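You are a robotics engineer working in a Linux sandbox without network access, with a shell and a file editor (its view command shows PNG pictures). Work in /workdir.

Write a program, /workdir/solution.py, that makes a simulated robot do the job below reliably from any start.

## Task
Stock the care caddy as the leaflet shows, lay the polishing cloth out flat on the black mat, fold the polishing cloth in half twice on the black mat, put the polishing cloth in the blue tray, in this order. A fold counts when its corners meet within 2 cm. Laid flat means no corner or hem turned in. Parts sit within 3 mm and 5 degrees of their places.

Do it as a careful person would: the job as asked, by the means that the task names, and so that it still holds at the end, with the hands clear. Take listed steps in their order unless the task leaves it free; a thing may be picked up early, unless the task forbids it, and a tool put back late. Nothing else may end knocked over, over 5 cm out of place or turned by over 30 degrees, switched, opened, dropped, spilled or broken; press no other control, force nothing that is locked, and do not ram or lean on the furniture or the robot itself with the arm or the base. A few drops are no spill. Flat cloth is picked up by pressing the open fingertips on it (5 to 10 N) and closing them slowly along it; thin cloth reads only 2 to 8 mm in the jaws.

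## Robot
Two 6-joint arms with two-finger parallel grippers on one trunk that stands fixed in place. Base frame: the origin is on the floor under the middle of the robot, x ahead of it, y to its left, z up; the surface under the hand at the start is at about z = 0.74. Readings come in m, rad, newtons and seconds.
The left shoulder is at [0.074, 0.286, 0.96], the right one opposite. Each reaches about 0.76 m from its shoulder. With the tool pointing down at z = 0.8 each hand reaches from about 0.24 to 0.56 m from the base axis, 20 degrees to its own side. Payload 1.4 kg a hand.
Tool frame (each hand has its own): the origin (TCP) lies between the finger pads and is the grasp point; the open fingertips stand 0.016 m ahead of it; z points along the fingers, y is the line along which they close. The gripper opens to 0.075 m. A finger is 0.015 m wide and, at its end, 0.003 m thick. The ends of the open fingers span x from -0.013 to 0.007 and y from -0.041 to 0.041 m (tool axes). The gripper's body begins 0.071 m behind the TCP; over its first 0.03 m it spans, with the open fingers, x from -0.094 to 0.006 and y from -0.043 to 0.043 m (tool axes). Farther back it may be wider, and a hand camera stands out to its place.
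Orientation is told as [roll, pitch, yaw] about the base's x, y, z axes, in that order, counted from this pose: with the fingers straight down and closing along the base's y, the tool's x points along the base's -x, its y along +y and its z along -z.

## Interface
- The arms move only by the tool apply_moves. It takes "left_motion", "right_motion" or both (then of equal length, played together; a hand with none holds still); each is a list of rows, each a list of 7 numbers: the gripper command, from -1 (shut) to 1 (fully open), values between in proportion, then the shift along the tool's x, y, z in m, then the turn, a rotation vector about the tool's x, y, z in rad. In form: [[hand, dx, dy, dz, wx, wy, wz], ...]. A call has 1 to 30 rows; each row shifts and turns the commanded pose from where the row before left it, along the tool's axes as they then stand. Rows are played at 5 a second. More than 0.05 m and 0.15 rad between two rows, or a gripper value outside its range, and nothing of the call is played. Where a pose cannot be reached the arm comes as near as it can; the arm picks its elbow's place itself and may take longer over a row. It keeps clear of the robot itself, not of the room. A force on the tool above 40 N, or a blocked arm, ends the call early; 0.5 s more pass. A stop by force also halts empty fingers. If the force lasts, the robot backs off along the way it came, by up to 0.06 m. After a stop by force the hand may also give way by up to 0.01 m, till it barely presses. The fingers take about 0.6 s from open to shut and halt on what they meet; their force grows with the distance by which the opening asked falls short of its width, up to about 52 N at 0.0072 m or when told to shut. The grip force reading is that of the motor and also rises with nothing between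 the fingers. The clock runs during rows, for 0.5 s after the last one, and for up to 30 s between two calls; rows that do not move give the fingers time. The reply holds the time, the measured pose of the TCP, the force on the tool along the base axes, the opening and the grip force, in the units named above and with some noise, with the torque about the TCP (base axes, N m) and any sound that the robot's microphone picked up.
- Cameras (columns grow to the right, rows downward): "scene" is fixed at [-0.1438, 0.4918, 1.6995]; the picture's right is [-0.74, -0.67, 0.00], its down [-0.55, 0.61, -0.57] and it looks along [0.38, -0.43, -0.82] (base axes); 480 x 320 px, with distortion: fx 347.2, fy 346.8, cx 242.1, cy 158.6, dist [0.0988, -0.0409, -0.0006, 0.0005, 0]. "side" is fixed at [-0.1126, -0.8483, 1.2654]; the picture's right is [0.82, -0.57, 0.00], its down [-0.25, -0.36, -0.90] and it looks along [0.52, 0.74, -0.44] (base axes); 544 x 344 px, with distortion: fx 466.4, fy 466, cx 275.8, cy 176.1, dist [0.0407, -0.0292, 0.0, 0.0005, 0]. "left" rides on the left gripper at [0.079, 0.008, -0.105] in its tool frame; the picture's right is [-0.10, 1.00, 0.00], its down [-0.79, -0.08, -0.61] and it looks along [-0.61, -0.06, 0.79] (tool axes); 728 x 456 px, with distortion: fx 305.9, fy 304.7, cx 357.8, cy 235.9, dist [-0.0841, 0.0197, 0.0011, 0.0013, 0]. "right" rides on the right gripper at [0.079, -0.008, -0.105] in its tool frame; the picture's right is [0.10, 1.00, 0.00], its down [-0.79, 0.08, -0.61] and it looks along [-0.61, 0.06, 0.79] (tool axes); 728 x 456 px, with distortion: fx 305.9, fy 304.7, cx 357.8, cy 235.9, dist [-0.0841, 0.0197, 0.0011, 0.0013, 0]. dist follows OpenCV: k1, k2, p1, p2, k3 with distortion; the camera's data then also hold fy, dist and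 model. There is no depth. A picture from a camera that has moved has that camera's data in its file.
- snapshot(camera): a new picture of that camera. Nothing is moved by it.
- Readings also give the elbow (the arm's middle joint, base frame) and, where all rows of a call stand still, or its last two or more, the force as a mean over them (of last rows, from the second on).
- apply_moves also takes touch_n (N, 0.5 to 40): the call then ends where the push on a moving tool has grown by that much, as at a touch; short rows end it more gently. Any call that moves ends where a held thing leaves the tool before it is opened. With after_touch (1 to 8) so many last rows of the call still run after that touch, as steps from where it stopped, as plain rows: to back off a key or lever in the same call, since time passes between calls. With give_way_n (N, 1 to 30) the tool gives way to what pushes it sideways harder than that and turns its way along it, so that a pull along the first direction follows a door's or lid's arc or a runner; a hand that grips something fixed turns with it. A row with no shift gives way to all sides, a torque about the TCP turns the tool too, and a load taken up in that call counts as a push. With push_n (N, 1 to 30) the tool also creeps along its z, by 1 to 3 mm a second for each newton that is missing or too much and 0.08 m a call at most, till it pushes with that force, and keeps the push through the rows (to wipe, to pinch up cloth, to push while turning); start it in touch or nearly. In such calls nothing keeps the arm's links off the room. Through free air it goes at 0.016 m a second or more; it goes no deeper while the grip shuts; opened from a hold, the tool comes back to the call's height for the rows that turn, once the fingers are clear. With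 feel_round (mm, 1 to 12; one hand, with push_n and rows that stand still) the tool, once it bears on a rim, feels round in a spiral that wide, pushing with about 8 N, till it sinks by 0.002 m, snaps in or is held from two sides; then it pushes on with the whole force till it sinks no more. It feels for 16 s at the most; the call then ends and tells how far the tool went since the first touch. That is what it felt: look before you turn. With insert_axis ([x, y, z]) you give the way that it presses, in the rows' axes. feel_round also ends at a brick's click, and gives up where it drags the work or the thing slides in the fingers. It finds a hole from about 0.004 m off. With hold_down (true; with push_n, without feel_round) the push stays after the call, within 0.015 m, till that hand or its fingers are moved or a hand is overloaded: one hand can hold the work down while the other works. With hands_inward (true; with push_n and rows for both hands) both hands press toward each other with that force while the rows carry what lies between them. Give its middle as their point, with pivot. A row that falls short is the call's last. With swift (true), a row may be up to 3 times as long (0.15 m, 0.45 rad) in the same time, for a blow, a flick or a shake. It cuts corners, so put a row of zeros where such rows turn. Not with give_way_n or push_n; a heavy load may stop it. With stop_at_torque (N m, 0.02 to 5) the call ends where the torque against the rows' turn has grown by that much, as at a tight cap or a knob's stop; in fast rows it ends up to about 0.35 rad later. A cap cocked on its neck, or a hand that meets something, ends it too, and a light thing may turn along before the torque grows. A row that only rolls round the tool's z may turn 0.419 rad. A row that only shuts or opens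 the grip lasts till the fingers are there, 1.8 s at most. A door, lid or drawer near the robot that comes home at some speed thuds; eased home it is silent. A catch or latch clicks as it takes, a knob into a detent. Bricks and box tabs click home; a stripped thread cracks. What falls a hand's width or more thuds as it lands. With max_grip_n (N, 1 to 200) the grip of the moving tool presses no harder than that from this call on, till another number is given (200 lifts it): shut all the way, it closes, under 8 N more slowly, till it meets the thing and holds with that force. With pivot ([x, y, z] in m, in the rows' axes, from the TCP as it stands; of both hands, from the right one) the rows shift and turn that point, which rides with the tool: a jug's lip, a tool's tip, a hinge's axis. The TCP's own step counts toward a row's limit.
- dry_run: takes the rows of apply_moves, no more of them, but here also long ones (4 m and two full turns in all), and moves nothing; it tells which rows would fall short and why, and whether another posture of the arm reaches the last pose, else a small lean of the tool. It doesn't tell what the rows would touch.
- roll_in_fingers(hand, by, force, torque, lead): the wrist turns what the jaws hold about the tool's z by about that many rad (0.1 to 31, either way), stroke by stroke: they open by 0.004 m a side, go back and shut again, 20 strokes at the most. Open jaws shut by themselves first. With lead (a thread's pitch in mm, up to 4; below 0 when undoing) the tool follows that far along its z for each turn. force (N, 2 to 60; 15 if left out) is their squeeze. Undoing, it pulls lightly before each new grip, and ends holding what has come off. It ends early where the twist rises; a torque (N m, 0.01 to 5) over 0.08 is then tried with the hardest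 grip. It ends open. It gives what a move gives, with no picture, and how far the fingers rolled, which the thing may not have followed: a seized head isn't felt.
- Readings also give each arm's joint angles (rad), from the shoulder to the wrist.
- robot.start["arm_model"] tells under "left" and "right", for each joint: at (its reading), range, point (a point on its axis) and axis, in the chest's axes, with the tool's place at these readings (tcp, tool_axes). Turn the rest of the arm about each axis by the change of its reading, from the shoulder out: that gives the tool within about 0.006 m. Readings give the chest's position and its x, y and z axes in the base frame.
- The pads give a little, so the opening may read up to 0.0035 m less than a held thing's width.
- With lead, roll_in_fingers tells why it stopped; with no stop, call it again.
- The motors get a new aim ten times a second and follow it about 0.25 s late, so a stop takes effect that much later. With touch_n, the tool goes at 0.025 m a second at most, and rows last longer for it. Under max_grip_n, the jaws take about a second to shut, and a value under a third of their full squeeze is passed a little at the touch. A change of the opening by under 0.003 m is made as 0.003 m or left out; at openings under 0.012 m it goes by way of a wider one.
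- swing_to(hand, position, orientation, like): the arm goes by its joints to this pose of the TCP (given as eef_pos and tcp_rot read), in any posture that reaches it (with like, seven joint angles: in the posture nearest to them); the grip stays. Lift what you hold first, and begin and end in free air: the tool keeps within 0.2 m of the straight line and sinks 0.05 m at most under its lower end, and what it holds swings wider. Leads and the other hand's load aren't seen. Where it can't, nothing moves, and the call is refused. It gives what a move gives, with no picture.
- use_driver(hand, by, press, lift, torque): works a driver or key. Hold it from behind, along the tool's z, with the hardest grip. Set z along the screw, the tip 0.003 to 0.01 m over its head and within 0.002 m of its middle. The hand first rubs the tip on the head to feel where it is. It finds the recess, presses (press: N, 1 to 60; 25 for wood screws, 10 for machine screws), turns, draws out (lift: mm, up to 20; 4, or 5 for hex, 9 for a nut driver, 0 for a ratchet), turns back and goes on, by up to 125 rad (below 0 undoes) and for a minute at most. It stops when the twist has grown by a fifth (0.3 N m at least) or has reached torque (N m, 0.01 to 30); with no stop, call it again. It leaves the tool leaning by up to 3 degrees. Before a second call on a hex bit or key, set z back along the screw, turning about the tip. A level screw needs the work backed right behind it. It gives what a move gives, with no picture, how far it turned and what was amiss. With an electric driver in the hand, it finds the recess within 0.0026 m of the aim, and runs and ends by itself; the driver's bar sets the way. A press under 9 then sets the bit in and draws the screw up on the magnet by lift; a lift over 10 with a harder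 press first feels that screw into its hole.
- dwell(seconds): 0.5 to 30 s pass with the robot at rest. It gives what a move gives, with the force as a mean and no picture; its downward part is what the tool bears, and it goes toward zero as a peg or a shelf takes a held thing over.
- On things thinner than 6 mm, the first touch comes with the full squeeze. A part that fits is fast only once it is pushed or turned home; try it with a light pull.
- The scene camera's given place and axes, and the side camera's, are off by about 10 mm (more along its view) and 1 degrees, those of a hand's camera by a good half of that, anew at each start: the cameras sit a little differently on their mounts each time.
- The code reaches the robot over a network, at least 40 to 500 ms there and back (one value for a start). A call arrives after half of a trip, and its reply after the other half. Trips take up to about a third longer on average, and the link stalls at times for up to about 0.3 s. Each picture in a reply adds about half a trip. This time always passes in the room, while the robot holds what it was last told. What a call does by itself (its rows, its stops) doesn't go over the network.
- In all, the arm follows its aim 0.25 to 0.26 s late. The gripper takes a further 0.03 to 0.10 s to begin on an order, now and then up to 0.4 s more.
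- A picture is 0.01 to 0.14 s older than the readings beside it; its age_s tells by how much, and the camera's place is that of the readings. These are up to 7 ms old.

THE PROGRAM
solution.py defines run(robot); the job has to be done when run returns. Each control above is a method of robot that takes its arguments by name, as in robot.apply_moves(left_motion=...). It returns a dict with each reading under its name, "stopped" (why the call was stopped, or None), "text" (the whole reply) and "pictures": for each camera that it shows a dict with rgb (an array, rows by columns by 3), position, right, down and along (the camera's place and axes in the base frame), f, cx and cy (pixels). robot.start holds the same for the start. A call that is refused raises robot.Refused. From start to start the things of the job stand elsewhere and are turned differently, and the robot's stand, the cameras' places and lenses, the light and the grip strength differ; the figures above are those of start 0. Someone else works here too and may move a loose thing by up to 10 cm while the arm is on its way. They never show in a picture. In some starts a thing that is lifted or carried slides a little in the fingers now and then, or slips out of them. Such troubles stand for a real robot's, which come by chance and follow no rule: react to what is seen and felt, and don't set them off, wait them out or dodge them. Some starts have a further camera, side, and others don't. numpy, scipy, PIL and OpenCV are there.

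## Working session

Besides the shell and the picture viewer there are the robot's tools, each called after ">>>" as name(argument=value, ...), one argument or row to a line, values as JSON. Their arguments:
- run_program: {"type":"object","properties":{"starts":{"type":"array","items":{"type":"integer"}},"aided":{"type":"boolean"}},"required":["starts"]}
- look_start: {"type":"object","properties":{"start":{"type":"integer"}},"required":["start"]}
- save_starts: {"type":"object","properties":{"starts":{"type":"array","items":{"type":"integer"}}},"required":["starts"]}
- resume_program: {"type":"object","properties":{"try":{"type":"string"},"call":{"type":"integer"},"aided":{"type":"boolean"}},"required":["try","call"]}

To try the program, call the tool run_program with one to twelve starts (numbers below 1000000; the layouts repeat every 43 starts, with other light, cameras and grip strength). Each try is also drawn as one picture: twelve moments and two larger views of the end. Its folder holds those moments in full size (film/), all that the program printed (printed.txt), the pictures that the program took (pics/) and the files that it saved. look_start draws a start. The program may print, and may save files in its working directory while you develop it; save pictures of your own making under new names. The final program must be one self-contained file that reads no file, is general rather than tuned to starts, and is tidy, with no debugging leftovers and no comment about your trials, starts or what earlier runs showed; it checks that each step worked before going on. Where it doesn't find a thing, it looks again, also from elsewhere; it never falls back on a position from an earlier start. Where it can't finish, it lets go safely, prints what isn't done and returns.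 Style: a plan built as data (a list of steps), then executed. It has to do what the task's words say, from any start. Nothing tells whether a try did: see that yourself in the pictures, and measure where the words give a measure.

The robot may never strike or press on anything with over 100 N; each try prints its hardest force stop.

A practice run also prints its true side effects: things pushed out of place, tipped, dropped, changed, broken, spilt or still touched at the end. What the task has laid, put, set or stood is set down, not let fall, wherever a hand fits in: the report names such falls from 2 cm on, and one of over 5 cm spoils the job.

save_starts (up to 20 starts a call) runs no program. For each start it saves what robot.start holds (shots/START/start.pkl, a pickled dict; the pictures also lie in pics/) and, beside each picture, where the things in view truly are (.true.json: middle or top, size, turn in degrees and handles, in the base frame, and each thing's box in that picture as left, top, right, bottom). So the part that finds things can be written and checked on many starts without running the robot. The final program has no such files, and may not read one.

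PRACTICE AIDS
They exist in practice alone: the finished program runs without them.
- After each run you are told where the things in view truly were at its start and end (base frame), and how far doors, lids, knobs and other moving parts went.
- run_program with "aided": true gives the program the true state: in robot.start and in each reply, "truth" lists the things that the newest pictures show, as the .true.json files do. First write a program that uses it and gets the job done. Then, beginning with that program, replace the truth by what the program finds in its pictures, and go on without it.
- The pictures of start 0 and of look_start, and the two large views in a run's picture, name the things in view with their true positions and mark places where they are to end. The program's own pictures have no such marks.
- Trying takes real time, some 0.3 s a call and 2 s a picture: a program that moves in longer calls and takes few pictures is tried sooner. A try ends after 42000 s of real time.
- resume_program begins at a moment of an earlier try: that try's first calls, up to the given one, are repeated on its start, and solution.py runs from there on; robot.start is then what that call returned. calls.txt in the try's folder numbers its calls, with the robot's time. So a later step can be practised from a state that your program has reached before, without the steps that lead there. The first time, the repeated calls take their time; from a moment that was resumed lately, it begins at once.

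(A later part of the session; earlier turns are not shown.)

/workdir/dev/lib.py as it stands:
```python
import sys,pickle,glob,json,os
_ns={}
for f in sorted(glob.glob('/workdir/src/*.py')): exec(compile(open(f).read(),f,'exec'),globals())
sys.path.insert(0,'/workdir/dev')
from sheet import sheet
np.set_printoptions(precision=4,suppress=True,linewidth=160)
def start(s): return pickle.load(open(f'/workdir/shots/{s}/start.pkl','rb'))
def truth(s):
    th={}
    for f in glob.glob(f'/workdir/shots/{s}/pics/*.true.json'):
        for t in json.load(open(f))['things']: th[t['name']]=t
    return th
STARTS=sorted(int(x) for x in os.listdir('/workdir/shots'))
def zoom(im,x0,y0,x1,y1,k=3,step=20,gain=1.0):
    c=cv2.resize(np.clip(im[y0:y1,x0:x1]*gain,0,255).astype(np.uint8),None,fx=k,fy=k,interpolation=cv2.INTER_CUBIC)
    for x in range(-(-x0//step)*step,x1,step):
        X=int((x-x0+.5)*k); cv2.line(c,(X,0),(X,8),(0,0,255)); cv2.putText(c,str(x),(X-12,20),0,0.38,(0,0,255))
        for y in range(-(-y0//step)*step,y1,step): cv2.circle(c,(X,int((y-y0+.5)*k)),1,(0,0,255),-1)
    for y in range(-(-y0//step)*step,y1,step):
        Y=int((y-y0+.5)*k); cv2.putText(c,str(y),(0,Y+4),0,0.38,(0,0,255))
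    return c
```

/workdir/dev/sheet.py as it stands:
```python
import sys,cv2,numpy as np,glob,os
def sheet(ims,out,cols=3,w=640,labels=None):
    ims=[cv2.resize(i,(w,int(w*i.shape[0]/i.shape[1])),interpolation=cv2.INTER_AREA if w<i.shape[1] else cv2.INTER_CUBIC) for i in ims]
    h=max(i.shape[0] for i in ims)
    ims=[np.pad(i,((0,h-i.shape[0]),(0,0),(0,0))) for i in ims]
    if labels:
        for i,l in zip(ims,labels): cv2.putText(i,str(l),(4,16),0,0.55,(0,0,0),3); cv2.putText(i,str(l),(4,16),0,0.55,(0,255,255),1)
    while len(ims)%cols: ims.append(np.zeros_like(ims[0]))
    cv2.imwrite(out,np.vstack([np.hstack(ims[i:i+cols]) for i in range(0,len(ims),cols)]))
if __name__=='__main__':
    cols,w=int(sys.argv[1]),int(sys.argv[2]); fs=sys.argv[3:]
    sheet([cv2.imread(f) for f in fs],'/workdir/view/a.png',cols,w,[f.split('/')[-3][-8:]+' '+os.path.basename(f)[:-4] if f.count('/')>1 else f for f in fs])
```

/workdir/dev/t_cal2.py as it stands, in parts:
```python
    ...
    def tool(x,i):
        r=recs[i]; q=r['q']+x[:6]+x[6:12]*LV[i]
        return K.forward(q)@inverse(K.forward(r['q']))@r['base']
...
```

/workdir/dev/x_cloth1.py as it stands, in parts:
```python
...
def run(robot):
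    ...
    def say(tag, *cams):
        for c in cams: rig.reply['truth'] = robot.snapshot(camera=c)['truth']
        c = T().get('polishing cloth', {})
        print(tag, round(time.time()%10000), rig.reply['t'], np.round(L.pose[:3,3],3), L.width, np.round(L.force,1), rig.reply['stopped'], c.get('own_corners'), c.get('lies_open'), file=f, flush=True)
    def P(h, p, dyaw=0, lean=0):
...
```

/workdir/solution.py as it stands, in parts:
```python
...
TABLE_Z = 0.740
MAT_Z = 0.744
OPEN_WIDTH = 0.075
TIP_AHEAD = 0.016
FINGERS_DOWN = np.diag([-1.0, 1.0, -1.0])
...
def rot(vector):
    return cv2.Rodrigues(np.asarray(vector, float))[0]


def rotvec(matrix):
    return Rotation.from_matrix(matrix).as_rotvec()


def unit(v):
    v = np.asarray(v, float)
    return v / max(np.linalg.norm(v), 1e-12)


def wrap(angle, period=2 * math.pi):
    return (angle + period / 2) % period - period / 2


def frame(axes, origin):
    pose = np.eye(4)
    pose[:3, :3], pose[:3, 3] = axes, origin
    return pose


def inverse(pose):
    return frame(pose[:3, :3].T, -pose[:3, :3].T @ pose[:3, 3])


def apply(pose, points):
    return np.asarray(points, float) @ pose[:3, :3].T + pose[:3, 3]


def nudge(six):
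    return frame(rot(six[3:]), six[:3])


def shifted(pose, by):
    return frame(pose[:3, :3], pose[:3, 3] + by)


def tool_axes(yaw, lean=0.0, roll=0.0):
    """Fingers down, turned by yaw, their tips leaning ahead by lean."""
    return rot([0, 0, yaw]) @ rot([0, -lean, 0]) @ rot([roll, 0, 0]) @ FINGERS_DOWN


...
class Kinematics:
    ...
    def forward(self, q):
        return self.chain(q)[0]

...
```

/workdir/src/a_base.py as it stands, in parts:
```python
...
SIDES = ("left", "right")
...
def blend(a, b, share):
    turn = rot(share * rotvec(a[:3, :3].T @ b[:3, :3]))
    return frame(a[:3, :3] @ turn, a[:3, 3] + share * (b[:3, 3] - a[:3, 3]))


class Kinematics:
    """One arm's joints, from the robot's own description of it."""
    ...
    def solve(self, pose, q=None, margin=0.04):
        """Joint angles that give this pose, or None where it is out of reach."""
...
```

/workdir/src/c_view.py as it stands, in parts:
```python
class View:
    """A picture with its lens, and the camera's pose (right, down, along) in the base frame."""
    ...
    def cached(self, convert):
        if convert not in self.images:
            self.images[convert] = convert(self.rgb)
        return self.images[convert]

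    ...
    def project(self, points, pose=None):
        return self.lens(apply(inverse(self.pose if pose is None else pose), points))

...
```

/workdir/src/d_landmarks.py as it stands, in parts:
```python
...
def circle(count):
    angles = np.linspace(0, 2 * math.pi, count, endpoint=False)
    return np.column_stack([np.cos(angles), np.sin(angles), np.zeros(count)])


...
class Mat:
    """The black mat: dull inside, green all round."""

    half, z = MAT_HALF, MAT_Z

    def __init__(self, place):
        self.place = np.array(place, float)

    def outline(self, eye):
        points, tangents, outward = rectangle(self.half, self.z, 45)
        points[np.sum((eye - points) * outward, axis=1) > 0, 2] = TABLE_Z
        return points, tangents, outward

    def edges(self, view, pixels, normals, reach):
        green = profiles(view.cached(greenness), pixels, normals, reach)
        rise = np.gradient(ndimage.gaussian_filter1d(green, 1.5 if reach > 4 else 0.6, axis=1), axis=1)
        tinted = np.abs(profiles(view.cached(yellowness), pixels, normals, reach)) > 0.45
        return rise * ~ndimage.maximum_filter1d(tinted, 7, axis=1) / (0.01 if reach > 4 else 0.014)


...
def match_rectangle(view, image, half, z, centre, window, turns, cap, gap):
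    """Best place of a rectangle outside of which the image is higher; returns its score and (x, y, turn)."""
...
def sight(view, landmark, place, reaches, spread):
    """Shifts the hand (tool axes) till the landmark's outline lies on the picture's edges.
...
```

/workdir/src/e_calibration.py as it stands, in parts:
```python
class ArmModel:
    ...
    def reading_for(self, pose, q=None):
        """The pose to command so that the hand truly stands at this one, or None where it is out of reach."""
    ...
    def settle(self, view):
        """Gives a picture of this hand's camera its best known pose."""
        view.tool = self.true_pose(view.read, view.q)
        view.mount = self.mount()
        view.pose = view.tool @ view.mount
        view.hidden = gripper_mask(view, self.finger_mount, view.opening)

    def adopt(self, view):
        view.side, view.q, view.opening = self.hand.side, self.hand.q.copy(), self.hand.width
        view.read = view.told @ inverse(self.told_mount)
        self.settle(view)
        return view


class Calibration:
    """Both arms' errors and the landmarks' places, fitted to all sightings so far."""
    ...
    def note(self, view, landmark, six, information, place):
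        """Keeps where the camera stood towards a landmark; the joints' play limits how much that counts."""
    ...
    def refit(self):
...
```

```bash
cd /workdir; python3 - <<'E'
import sys; sys.path.insert(0,'/workdir/dev')
from lib import *
for s in (0,1,5):
    D=pickle.load(open(f'runs/005_start{s}/log.pkl','rb'))
    for side in SIDES[:2 if s==0 else 1]:
        K=Kinematics(D['start'],side); last=K.tool
        print(s,side)
        for e in [e for e in D['log'][:18] if e['side']==side]:
            qa=K.solve(e['aim'],e['q'],0); qb=K.solve(blend(last,e['aim'],.8),e['q'],0); last=e['aim']
            print('  lag',((qa-e['q'])*1000).round(0).astype(int),' last move',((qa-qb)*1000).round(0).astype(int) if qb is not None else None)
E
```

```text
0 left
  lag [ -3   6 -12   1 -12  -7]  last move [-172   17  -16    1    0 -170]
  lag [-6  6 -7  1  0 -7]  last move [ 86  14 -15   1   0  -1]
  lag [ -6  12   0  -3   0 -10]  last move [ -5  75 -84   9   0 -93]
  lag [  1 -16  10  -4   2   5]  last move [ 10 -46  86 -40   0 219]
  lag [ -4  -3 -18   5  -5  -9]  last move [ -29  -56  -69   73  -17 -132]
  lag [  1  14 -14  -3  11  -4]  last move [  -8  129  -52  -27   19 -147]
  lag [ -6 -20  19   4  -7   4]  last move [-16 -53  88  16 -10  88]
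  lag [ 4  8 -5  8  9  9]  last move [  29  122 -195   24   17   81]
  lag [-10  -3   2   9  -2 -14]  last move [ -95 -110   60   50    0 -147]
0 right
  lag [ -7 -10  14 -15   2  -7]  last move [-79 -34  39  -4   3 -78]
  lag [ 3  4 -9 -1  7 -7]  last move [ 86  14 -15   1   0  -1]
  lag [1 2 4 3 7 1]  last move [ -5  75 -84   9   0 -93]
  lag [  6 -15  11  -9   7  10]  last move [  9 -47  86 -40   0 219]
  lag [  7  -1 -11   3  -5   3]  last move [ -29  -56  -69   73  -17 -132]
  lag [ -6  21 -35  13   9  -9]  last move [  -8  129  -52  -28   19 -147]
  lag [ -4 -12   5  11  -7   2]  last move [-16 -53  88  16 -10  88]
  lag [  5  30 -39  23   9   7]  last move [  29  121 -194   23   17   81]
  lag [ -6 -20  17   3  -2  -4]  last move [ -95 -110   61   50    0 -147]
1 left
  lag [  0 -10   2   4   0  -2]  last move [-127  -12   14   -3    2 -125]
  lag [  9   7 -11   3   5  12]  last move [ 86  14 -15   1   0  -1]
  lag [ -4  11 -12   0   2  -8]  last move [ -5  75 -84   9   0 -93]
  lag [  4 -15  13  -9   4   7]  last move [  9 -46  86 -40   0 219]
  lag [ -2  -1 -15   9  -3  -2]  last move [ -29  -56  -69   73  -17 -132]
  lag [ -4  11  -9 -12   7  -4]  last move [  -8  129  -52  -27   19 -147]
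  lag [ -4 -11  10  11  -9   7]  last move [-16 -53  88  16 -10  88]
  lag [  4  17 -21  10   5   7]  last move [  29  122 -195   24   17   81]
  lag [  1 -10   5   9   2   0]  last move [ -95 -110   60   50    0 -147]
5 left
  lag [ -5  -5   0   4 -12  -5]  last move [-196    9   -7    1    0 -195]
  lag [  1   9 -16   7  -2   2]  last move [ 86  14 -15   1   0  -1]
  lag [-2 10 -9  2 -3 -6]  last move [ -5  75 -84   9   0 -93]
  lag [  4 -20  19 -13   2  10]  last move [  9 -46  86 -40   0 219]
  lag [ -2 -16  -9   9  -3  -3]  last move [ -29  -56  -69   73  -17 -132]
  lag [ -4  12 -18   0   9  -6]  last move [  -8  129  -52  -27   19 -147]
  lag [-11 -12  10   7  -5  -3]  last move [-16 -53  88  16 -10  88]
  lag [  4  19 -30  17   9   9]  last move [  29  122 -195   23   17   81]
  lag [ -8 -10   2  14  -2 -11]  last move [ -95 -110   60   50    0 -147]
```

```bash
cd /workdir; cat > src/b_motion.py <<'E'


class Trouble(Exception):
    """A step that cannot be finished."""


class Hand:
    """What one hand was last told, and what it last read."""

    FRICTION = np.array([0.0035, 0.010, 0.011, 0.007, 0.005, 0.006])

    def __init__(self, start, side):
        self.side = side
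        self.sign = 1.0 if side == "left" else -1.0
        self.arm = Kinematics(start, side)
        self.read(start)
        self.goal = self.arm.tool.copy()
        self.aim = self.arm.tool.copy()
        self.lead = np.zeros(6)
        self.grip = 1.0

    def read(self, reply):
        name = self.side
        self.q = np.array(reply[name + "_joint angles"], float)[Kinematics.JOINTS]
        axes = Rotation.from_euler("xyz", reply[name + "_tcp_rot"]).as_matrix() @ FINGERS_DOWN
        self.pose = frame(axes, reply[name + "_eef_pos"])
        self.width = reply[name + "_gripper_width"]
        self.force = np.array(reply.get(name + "_mean force", reply[name + "_ft_force"]), float)

    def commands(self, path):
        """For each (pose, grip): the pose to command, led by as much as the joints trail, and that lead."""
        q = self.arm.solve(self.goal, self.q, margin=0.0)
        q, lead, result = self.q if q is None else q, self.lead, []
        for pose, _ in path:
            new = self.arm.solve(pose, q, margin=0.0)
            if new is None:
                result.append((pose, lead))
                continue
            lead = np.clip(lead + 12 * (new - q), -self.FRICTION, self.FRICTION)
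            q = new
            result.append((self.arm.forward(q + lead) @ inverse(self.arm.forward(q)) @ pose, lead))
        return result


def grip_for(width):
    return float(np.clip(2 * width / OPEN_WIDTH - 1, -1, 1))


def gap(a, b):
    """Distance and angle between two poses."""
    return np.linalg.norm(a[:3, 3] - b[:3, 3]), np.linalg.norm(rotvec(a[:3, :3].T @ b[:3, :3]))


class Rig:
    """Turns poses in the robot's readings into rows, and keeps track of the commanded poses."""

    def __init__(self, robot):
        self.robot = robot
        self.hands = {side: Hand(robot.start, side) for side in SIDES}
        self.reply = robot.start

    def take(self, reply):
        self.reply = reply
        for hand in self.hands.values():
            hand.read(reply)
        return reply

    def play(self, paths, **options):
        """Plays lists of (pose, grip), one row each. Returns why it stopped early, or None."""
        count = max(len(path) for path in paths.values())
        for first in range(0, count, 30):
            motions, parts = {}, {}
            for side, path in paths.items():
                hand = self.hands[side]
                part = (path + path[-1:] * count)[first:min(first + 30, count)]
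                parts[side] = [(*row, *command) for row, command in zip(part, hand.commands(part))]
                rows, last = [], hand.aim
                for _, grip, aim, _ in parts[side]:
                    step = inverse(last) @ aim
                    rows.append([float(v) for v in (grip, *step[:3, 3], *rotvec(step[:3, :3]))])
                    last = aim
                motions[side + "_motion"] = rows
            reply = self.take(self.robot.apply_moves(**motions, **options))
            astray = [self.follow(self.hands[side], part, reply["stopped"], options) for side, part in parts.items()]
            if reply["stopped"] or any(astray):
                return reply["stopped"] or "a hand fell short of its path"
        return None

    def follow(self, hand, part, stopped, options):
        """Works out where a call left the commanded pose; true if the hand did not keep to its path."""
        before = (hand.goal, hand.grip, hand.aim, hand.lead)
        hand.goal, hand.grip, hand.aim, hand.lead = part[-1]
        distance, angle = gap(hand.goal, hand.pose)
        short = any(key.startswith(hand.side) and "out of reach" in key for key in self.reply)
        astray = short or angle > 0.1 or (distance > 0.03 and "push_n" not in options)
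        if stopped or astray:
            stops = [(blend(a[0], b[0], s), b[1], blend(a[2], b[2], s), b[3])
                     for a, b in zip([before] + part, part) for s in np.linspace(0, 1, 11)]
            hand.goal, hand.grip, hand.aim, hand.lead = min(stops, key=lambda s: np.dot(gap(s[0], hand.pose), (1, 0.1)))
            distance, angle = gap(hand.goal, hand.pose)
            if short or distance > 0.02 or angle > 0.06:
                hand.goal, hand.aim = hand.pose.copy(), hand.pose.copy()
        if "push_n" in options:
            off = hand.pose[:3, 3] - hand.goal[:3, 3]
            along = hand.goal[:3, 2]
            off = off if "feel_round" in options else along * (along @ off)
            hand.goal, hand.aim = shifted(hand.goal, off), shifted(hand.aim, off + 0.002 * along)
        return astray and not stopped

    def route(self, goals, grips=None, speed=0.2, by_joints=False):
        """Rows that take the hands together through their lists of poses."""
        goals = {side: goal if isinstance(goal, list) else [goal] for side, goal in goals.items()}
        paths = {side: [] for side in goals}
        last = {side: self.hands[side].goal for side in goals}
        for leg in range(max(len(goal) for goal in goals.values())):
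            ends = {side: goal[min(leg, len(goal) - 1)] for side, goal in goals.items()}
            curves = {side: self.curve(self.hands[side], last[side], end, by_joints) for side, end in ends.items()}
            rows = 1
            for curve in curves.values():
                poses = [curve(s) for s in np.linspace(0, 1, 7)]
                distance, angle = 6 * np.max([gap(a, b) for a, b in zip(poses, poses[1:])], axis=0)
                rows = max(rows, math.ceil(distance / min(0.038, speed / 5) - 1e-6), math.ceil(angle / 0.11))
            for side, curve in curves.items():
                grip = (grips or {}).get(side, self.hands[side].grip)
                paths[side] += [(curve((i + 1) / rows), grip) for i in range(rows)]
            last = ends
        return paths

    @staticmethod
    def curve(hand, a, b, by_joints):
        """The way from pose a to b: straight where the arm can do that, else by its joints."""
        qa = hand.arm.solve(a, hand.q, margin=0.0)
        qb = hand.arm.solve(b, hand.q, margin=0.0)
        if qa is not None and qb is not None:
            if by_joints or any(hand.arm.solve(blend(a, b, s), qa + s * (qb - qa), 0.01) is None for s in (0.25, 0.5, 0.75)):
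                return lambda s: hand.arm.forward(qa + s * (qb - qa))
        return lambda s: blend(a, b, s)

    def go(self, goals, grips=None, speed=0.2, rest=0, by_joints=False, **options):
        paths = self.route(goals, grips, speed, by_joints)
        stopped = self.play({side: path + path[-1:] * rest for side, path in paths.items()}, **options)
        if not stopped and not options:
            for side in goals:
                hand = self.hands[side]
                if hand.pose[2, 3] > MAT_Z + 0.1:
                    hand.aim = shifted(hand.aim, 0.3 * (hand.pose[:3, 3] - hand.goal[:3, 3]))
        return stopped

    def trim(self, sides, within=0.0015, tries=3):
        """Works the hands onto their goals against the joints' friction."""
        for _ in range(tries):
            paths = {}
            for side in sides:
                hand = self.hands[side]
                if np.linalg.norm(hand.goal[:3, 3] - hand.pose[:3, 3]) > within:
                    goal = hand.goal
                    hand.aim = shifted(hand.aim, hand.pose[:3, 3] - goal[:3, 3])
                    hand.goal = frame(goal[:3, :3], hand.pose[:3, 3])
                    hand.aim = shifted(hand.aim, goal[:3, 3] - hand.pose[:3, 3]) if False else hand.aim
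                    paths[side] = [(goal, hand.grip)]
            if not paths or self.play(paths):
                return

    def picture(self, camera):
        return self.robot.snapshot(camera=camera)["pictures"][camera]
E
python3 - <<'E'
p='/workdir/src/b_motion.py'; s=open(p).read()
s=s.replace("""                    hand.aim = shifted(hand.aim, goal[:3, 3] - hand.pose[:3, 3]) if False else hand.aim
""","")
open(p,'w').write(s)
E
cat > src/f_cell.py <<'E'


def heading(vector):
    return math.atan2(vector[1], vector[0])


def level(angle):
    return np.array([math.cos(angle), math.sin(angle), 0.0])


def tips_of(pose):
    """The middle of the fingertips' ends."""
    return apply(pose, [0.002, 0.0, TIP_AHEAD])


class Cell:
    """The robot in true coordinates: moves, pictures and the lie of the table."""

    def __init__(self, robot):
        self.rig = Rig(robot)
        self.hands = self.rig.hands
        self.calibration = Calibration(self.rig)
        self.arms = self.calibration.arms
        self.mat = None

    def pose(self, side):
        return self.arms[side].now()

    def radial(self, side, point):
        return heading(np.asarray(point[:2]) - self.hands[side].arm.base)

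    def reaches(self, side, pose):
        return self.arms[side].reading_for(pose, self.hands[side].arm.at) is not None

    def stance(self, side, point, lean=0.0, turn=0.0, roll=0.0):
        """A pose with the TCP at this point, facing out from the arm, leaning no more than it must."""
        for extra in np.radians(np.arange(0, 91, 5)):
            axes = tool_axes(self.radial(side, point) + turn, lean + extra) @ rot([0, 0, roll])
            if self.reaches(side, frame(axes, point)):
                return frame(axes, point)
        raise Trouble(f"the {side} hand cannot reach {np.round(point, 2)}")

    def move(self, goals, grips=None, **options):
        """Moves the hands to true poses, or through lists of them. Returns why it stopped early, or None."""
        readings = {}
        for side, goal in goals.items():
            readings[side] = [self.arms[side].reading_for(pose, self.hands[side].arm.at)
                              for pose in (goal if isinstance(goal, list) else [goal])]
            if any(reading is None for reading in readings[side]):
                raise Trouble(f"a pose is out of the {side} hand's reach")
        return self.rig.go(readings, grips, **options)

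    def shift(self, shifts, grips=None, **options):
        return self.rig.go({side: shifted(self.hands[side].goal, by) for side, by in shifts.items()}, grips, **options)

    def set_grips(self, grips, rows=1):
        paths = {}
        for side, grip in grips.items():
            hand = self.hands[side]
            paths[side] = [(hand.goal, g) for g in np.linspace(hand.grip, grip, rows + 1)[1:]]
        return self.rig.play(paths)

    def look(self, side):
        return self.arms[side].adopt(View(self.rig.picture(side)))

    def find_mat(self, view, centre, window):
        turns = np.radians(np.arange(-15, 16, 3))
        return match_rectangle(view, view.cached(greenness), MAT_HALF, MAT_Z, centre, window, turns, 0.12, 0.016)

    def survey(self):
        """Finds the mat, and learns both arms' errors from views of it."""
        views = [self.arms[side].adopt(View(self.rig.robot.start["pictures"][side])) for side in SIDES]
        self.mat = Mat(max((self.find_mat(view, (0.42, 0.0), 0.25) for view in views), key=lambda m: m[0])[1])
        middle = self.mat.place
        for back, out, z, lean, turn in [(0.10, 0.20, 0.95, 0, -45), (0.12, 0.13, 1.06, 15, -10),
                                         (0.16, 0.14, 0.93, 0, 30), (-0.02, 0.20, 0.95, 0, -55)]:
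            goals = {}
            for side, hand in self.hands.items():
                point = [max(middle[0] - back, 0.27), middle[1] + hand.sign * out, z]
                goals[side] = self.stance(side, point, math.radians(lean), 0, -hand.sign * math.radians(turn))
            self.move(goals, rest=1)
            views += [self.look(side) for side in SIDES]
        for view in views:
            score, place = self.find_mat(view, middle[:2], 0.06)
            seen = score > 0.9 and sight(view, self.mat, place, (25, 14, 8, 4, 3), [0.02] * 3 + [0.05] * 3)
            if seen and seen[2] > 0.5:
                self.calibration.note(view, self.mat, *seen[:2], place)
        self.calibration.refit()
        self.calibration.sightings.clear()
        for view in views:
            self.arms[view.side].settle(view)
            seen = sight(view, self.mat, self.mat.place, (12, 6, 3), [0.01] * 3 + [0.02] * 3)
            if seen and seen[2] > 0.5:
                self.calibration.note(view, self.mat, *seen[:2], self.mat.place)
        self.calibration.refit()
        for view in views:
            self.arms[view.side].settle(view)
        return views
E
cat > dev/hooks.py <<'E'

# ---------------- development hooks ----------------
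import pickle, time, os, sys, traceback
np.set_printoptions(precision=3, suppress=True, linewidth=200)
_LOG = open('log.txt', 'w')
_STATE = dict(calls=0, truth={}, t0=time.time(), shots=0, t=0)
def say(*a):
    print(f"[{_STATE['calls']} t{_STATE['t']} r{time.time()-_STATE['t0']:.0f}]", *a, file=_LOG, flush=True)
def TR(name='polishing cloth'):
    return _STATE['truth'].get(name)
class Spy:
    def __init__(self, robot):
        self._r = robot; self.start = robot.start; self.Refused = robot.Refused
        _STATE['truth'].update({t['name']: t for t in robot.start.get('truth', [])})
    def __getattr__(self, name):
        f = getattr(self._r, name)
        def call(**kw):
            r = f(**kw); _STATE['calls'] += 1; _STATE['t'] = r.get('t', _STATE['t'])
            _STATE['truth'].update({t['name']: t for t in r.get('truth', [])})
            odd = {k: v for k, v in r.items() if k not in ('text', 'truth', 'pictures', 't', 'taken') and not k.startswith(('left_', 'right_', 'chest')) and 'joints allow' not in k and v is not None}
            if odd: say('   note', name, {k: v for k, v in kw.items() if 'motion' not in k}, str(odd)[:330])
            return r
        return call
    def __getstate__(self): return dict(start=self.start)
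    def __setstate__(self, d): self.__dict__.update(d); self._r = None
_look = Cell.look
def _spy_look(self, side, *a, **k):
    v = _look(self, side, *a, **k); _STATE['shots'] += 1
    os.makedirs('views', exist_ok=True)
    v.name = f"{_STATE['calls']:03d}_{side}"
    d = {k: x for k, x in v.__dict__.items() if k not in ('images', 'hidden', 'rgb')}
    d['png'] = cv2.imencode('.png', v.rgb)[1]; d['hid'] = np.packbits(v.hidden); d['truth'] = dict(_STATE['truth']); d['tag'] = _STATE.get('tag')
    d['tools'] = {s: self.pose(s) for s in SIDES}; d['widths'] = {s: self.hands[s].width for s in SIDES}; d['mat'] = None if self.mat is None else self.mat.place
    pickle.dump(d, open(f'views/{v.name}.pkl', 'wb'))
    return v
Cell.look = _spy_look
def tag(t): _STATE['tag'] = t
E
cat >> dev/lib.py <<'E'
def load_view(f):
    d=pickle.load(open(f,'rb')); v=View.__new__(View); v.__dict__.update(d); v.images={}
    v.rgb=cv2.imdecode(d['png'],1); v.hidden=np.unpackbits(d['hid'])[:v.height*v.width].reshape(v.height,v.width)>0
    return v
def views(run,tag=None):
    vs=[load_view(f) for f in sorted(glob.glob(f'{run}/views/*.pkl'))]
    return [v for v in vs if tag is None or str(v.tag).startswith(tag)]
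def marked(v):
    im=v.rgb[...,::-1].copy(); c=v.truth.get('polishing cloth')
    if c:
        for i,p in enumerate(v.project(np.array(c['own_corners']))):
            if np.isfinite(p).all() and abs(p).max()<3000: cv2.circle(im,tuple(np.round(p).astype(int)),7,[(0,0,255),(255,0,0),(255,0,255),(255,255,0)][i],2)
    return im
E
cat > dev/x_cloth2.py <<'E'

def corners(): return np.array(TR()['own_corners'])
def report(c, t):
    k = corners(); say(t, 'L', tips_of(c.pose('left')), c.hands['left'].width, 'R', tips_of(c.pose('right')), c.hands['right'].width, k.tolist(), TR()['lies_open'])
def at_tips(pose):
    return shifted(pose, pose[:3,3]-tips_of(pose))
def table_pose(c, side, p, yaw=None):
    r = c.radial(side, p)
    turn = 0 if yaw is None else wrap(yaw - r, math.pi)
    for t in (turn, turn*0.7, turn*0.4, 0):
        for lean in np.radians(np.arange(0, 46, 5)):
            X = at_tips(frame(tool_axes(r+t, lean), p))
            if c.reaches(side, X) and c.reaches(side, shifted(X, [0,0,0.05])) and c.reaches(side, shifted(X, [0,0,-0.015])): return X
    raise Trouble('unreach')
def pinch(c, side, p, yaw=None, width=0.05, z=MAT_Z):
    G = table_pose(c, side, [p[0], p[1], z], yaw)
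    c.move({side: shifted(G, [0,0,0.05])}, {side: grip_for(width)})
    c.move({side: shifted(G, [0,0,0.012])})
    c.move({side: shifted(G, [0,0,-0.012])}, speed=0.025, touch_n=5)
    say('touch', tips_of(c.pose(side)), tips_of(G), c.hands[side].force)
    c.set_grips({side: -1}, 4)
    c.shift({side: [0,0,0.05]}, speed=0.12)
def park(c, side):
    h = c.hands[side]; return c.stance(side, [0.27, c.mat.place[1]+h.sign*0.25, 1.0], 0.1)
def overview(c, sides=SIDES):
    m = c.mat.place
    c.move({s: c.stance(s, [m[0]-0.07, m[1]+c.hands[s].sign*0.13, 1.05], 0.2) for s in sides}, {s: -1 for s in sides}, rest=1)
    return [c.look(s) for s in sides]
def air_pose(c, side, p, lean=75, turn=0):
    for l in (lean, lean-10, lean-20, lean-30):
        X = frame(tool_axes(c.radial(side, p)+turn, math.radians(l)), p)
        if c.reaches(side, X) and c.reaches(side, shifted(X, -0.06*X[:3,2])): return X
    raise Trouble('air')
def air_grasp(c, side, i):
    for back in (0.07, -0.002):
        k = corners(); p = k[i] + 0.018*unit(tips_of(c.pose(other(side))) - k[i]); G = air_pose(c, side, p)
        c.move({side: shifted(G, -back*G[:3,2])}, {side: 1}, speed=0.2 if back > 0 else 0.08, rest=1); tag('approach'); c.look(side)
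    c.set_grips({side: -1}); report(c, 'air grasp')
def other(side): return SIDES[1-SIDES.index(side)]
def lay_one(c, side, m, d):
    a = np.r_[m[:2], 0]
    pts = [a - 0.10*d + [0,0,1.12], a + 0.0*d + [0,0,1.02], a + 0.10*d + [0,0,0.88], a + 0.17*d + [0,0,0.775]]
    c.move({side: [c.stance(side, p) for p in pts]}, speed=0.18)
    c.set_grips({side: grip_for(0.04)}); c.shift({side: [0,0,0.08]})
def experiment(c, mode):
    L, R = c.hands['left'], c.hands['right']; m = c.mat.place
    k = corners(); mid = np.array(TR()['centre']); p = k[1] + 0.025*unit((mid-k[1])*[1,1,0])
    c.move({'left': c.stance('left', [p[0]-0.1, p[1], 0.92]), 'right': park(c, 'right')}); tag('heap'); c.look('left')
    pinch(c, 'left', p, None, 0.06, TABLE_Z); report(c, 'picked')
    hx = max(m[0], 0.44)
    if mode == 'table':
        c.move({'left': [c.stance('left', [p[0]-0.06, p[1], 0.95]), c.stance('left', [m[0]+0.05, m[1]+0.05, 1.14])]}); side = 'left'
        for n in range(3):
            sg = c.hands[side].sign
            lay_one(c, side, m, unit([-0.6, sg*0.8, 0])); tag('kite'); overview(c); report(c, 'kite')
            if n == 2: break
            k = corners(); held = int(np.argmin(np.linalg.norm(k[:,:2] - (m[:2] + 0.17*unit([-0.6, sg*0.8])), axis=1)))
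            i = 1 ^ 2 if False else int(np.argmax(np.linalg.norm(k-k[held], axis=1)))
            side = other(side); u = unit((np.array(TR()['centre'])-k[i])*[1,1,0])
            c.move({other(side): park(c, other(side))})
            pinch(c, side, k[i]+0.02*u, heading(u)); report(c, 'picked %d' % i)
            c.move({side: [c.stance(side, [k[i][0]-0.03, k[i][1], 0.95]), c.stance(side, [m[0]+0.04, m[1], 1.14])]}, rest=2); report(c, 'hung')
        return
    c.move({'left': [c.stance('left', [p[0]-0.06, p[1], 0.95]), c.stance('left', [hx, m[1]+0.02, 1.2], 1.1)]}, rest=3); report(c, 'hung')
    def study(holder):
        s = other(holder); base = c.pose(holder); hp = base[:3,3]
        for turn in (-0.7, 0, 0.7):
            r = c.radial(s, hp); eye = hp*[1,1,0] - 0.24*level(r) + [0,0,1.0]
            V = c.stance(s, eye, math.radians(55))
            H = frame(rot([0,0,turn]) @ base[:3,:3], hp)
            goals = {s: V}
            if c.reaches(holder, H): goals[holder] = H
            c.move(goals, {s: 1}, rest=3); tag('hang'); c.look(s); report(c, 'turn')
        c.move({holder: base}, rest=2)
    study('left')
    i = int(np.argmin(corners()[:,2])); air_grasp(c, 'right', i)
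    c.move({'left': shifted(c.pose('left'), [0,0,-0.08])}); c.set_grips({'left': 1})
    c.move({'left': c.stance('left', [0.28, m[1]+0.28, 1.08], 0.7)})
    c.move({'right': c.stance('right', [hx, m[1]-0.02, 1.2], 1.1)}, rest=3); report(c, 'hung2')
    study('right')
    k = corners(); order = np.argsort(-k[:,2]); j = min(order[1:3], key=lambda j: np.linalg.norm(k[j,:2]-L.arm.base))
    air_grasp(c, 'left', j)
    def both(x, z, half, lean):
        out = {}
        for s, h in c.hands.items():
            for l in np.radians(np.arange(lean, 91, 5)):
                X = at_tips(frame(tool_axes(-h.sign*0.45, l), [x, m[1]+h.sign*half, z]))
                if c.reaches(s, X): out[s] = X; break
        return out
    c.move(both(hx, 1.08, 0.10, 45), rest=2); report(c, 'curtain'); tag('curtain')
    for cam in ('scene', 'side'): c.rig.picture(cam)
    steps = [both(m[0]+0.10, 1.02, 0.105, 30), both(m[0]+0.02, 0.93, 0.105, 20), both(m[0]-0.06, 0.83, 0.105, 20), both(m[0]-0.125, 0.765, 0.105, 20)]
    c.move({s: [g[s] for g in steps] for s in SIDES}, speed=0.15); report(c, 'laid'); tag('laid'); c.look('left'); c.look('right')
    c.set_grips({s: grip_for(0.03) for s in SIDES}); c.shift({s: [-0.01,0,0.07] for s in SIDES})
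    tag('flat'); overview(c); report(c, 'flat')
def run(robot):
    robot = Spy(robot); c = Cell(robot); tag('survey')
    c.survey(); say('mat', c.mat.place, TR('black mat')['top'], len(c.calibration.sightings), np.degrees(c.arms['left'].errors[:6]), np.degrees(c.arms['right'].errors[:6]))
    n = int(os.getcwd().split('start')[-1])
    try: experiment(c, 'table' if n % 43 >= 8 else 'air')
    except Exception: say(traceback.format_exc())
E
cat > dev/mk.sh <<'E'
#!/bin/bash
cd /workdir; cat src/*.py "$@" > solution.py; python3 -m py_compile solution.py && wc -l solution.py; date
E
cat > dev/fake.py <<'E'
"""kinematic stand-in for the robot, to catch slips in the code before a real run"""
import sys,pickle,json,glob,os,numpy as np,importlib.util
s=int(sys.argv[1]); os.makedirs(f'/tmp/fake/start{s}',exist_ok=True); os.chdir(f'/tmp/fake/start{s}')
sp=importlib.util.spec_from_file_location('solution','/workdir/solution.py'); S=importlib.util.module_from_spec(sp); sys.modules['solution']=S; sp.loader.exec_module(S)
st=pickle.load(open(f'/workdir/shots/{s}/start.pkl','rb')); th={}
for f in glob.glob(f'/workdir/shots/{s}/pics/*.true.json'):
    for t in json.load(open(f))['things']: th[t['name']]=t
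st['truth']=list(th.values())
class R:
    Refused=RuntimeError; start=st
    def __init__(s):
        s.K={k:S.Kinematics(st,k) for k in S.SIDES}; s.p={k:s.K[k].tool for k in S.SIDES}; s.q={k:s.K[k].at for k in S.SIDES}; s.r=dict(st); s.t=0
    def apply_moves(s,**kw):
        for k in S.SIDES:
            for row in kw.get(k+'_motion',[]):
                assert np.linalg.norm(row[1:4])<=0.05 and np.linalg.norm(row[4:])<=0.15 and abs(row[0])<=1,row
                s.p[k]=s.p[k]@S.nudge(np.array(row[1:])); q=s.K[k].solve(s.p[k],s.q[k],0)
                if q is None: print('unreachable row',k,s.p[k][:3,3].round(2))
                else: s.q[k]=q
                s.r[k+'_gripper_width']=max(0.003,(row[0]+1)/2*0.075)
            s.r[k+'_eef_pos']=s.p[k][:3,3]; s.r[k+'_tcp_rot']=S.Rotation.from_matrix(s.p[k][:3,:3]@S.FINGERS_DOWN).as_euler('xyz'); s.r[k+'_joint angles']=np.insert(s.q[k],2,0)
        s.t+=0.6+0.2*max(len(v) for k,v in kw.items() if 'motion' in k); s.r['t']=round(s.t,1); s.r.pop('arm_model',None)
        return dict(s.r)
    def snapshot(s,camera): return dict(pictures={camera:st['pictures'][camera]},stopped=None)
S.run(R()); print(open('log.txt').read()[-int(sys.argv[2]) if len(sys.argv)>2 else -1200:])
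E
dev/mk.sh dev/hooks.py dev/x_cloth2.py; python3 dev/fake.py 9 600;  python3 dev/fake.py 1 900
```

```text
935 solution.py
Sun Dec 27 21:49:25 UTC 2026
0.19
[27 t33.8 r2] Traceback (most recent call last):
  File "/workdir/solution.py", line 934, in run
    try: experiment(c, 'table' if n % 43 >= 8 else 'air')
         ~~~~~~~~~~^^^^^^^^^^^^^^^^^^^^^^^^^^^^^^^^^^^^^^
  File "/workdir/solution.py", line 895, in experiment
    pinch(c, side, k[i]+0.02*u, heading(u)); report(c, 'picked %d' % i)
    ~~~~~^^^^^^^^^^^^^^^^^^^^^^^^^^^^^^^^^^
  File "/workdir/solution.py", line 850, in pinch
    G = table_pose(c, side, [p[0], p[1], z], yaw)
  File "/workdir/solution.py", line 848, in table_pose
    raise Trouble('unreach')
solution.Trouble: unreach


89] 0.003 R [ 0.273 -0.141  0.989] 0.075 [[0.618, 0.295, 0.741], [0.689, 0.221, 0.741], [0.615, 0.256, 0.757], [0.686, 0.434, 0.741]] 0.21
[27 t30.8 r2] Traceback (most recent call last):
  File "/workdir/solution.py", line 934, in run
    try: experiment(c, 'table' if n % 43 >= 8 else 'air')
         ~~~~~~~~~~^^^^^^^^^^^^^^^^^^^^^^^^^^^^^^^^^^^^^^
  File "/workdir/solution.py", line 910, in experiment
    i = int(np.argmin(corners()[:,2])); air_grasp(c, 'right', i)
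                                        ~~~~~~~~~^^^^^^^^^^^^^^^
  File "/workdir/solution.py", line 870, in air_grasp
    k = corners(); p = k[i] + 0.018*unit(tips_of(c.pose(other(side))) - k[i]); G = air_pose(c, side, p)
                                                                                   ~~~~~~~~^^^^^^^^^^^^
  File "/workdir/solution.py", line 867, in air_pose
    raise Trouble('air')
solution.Trouble: air
```

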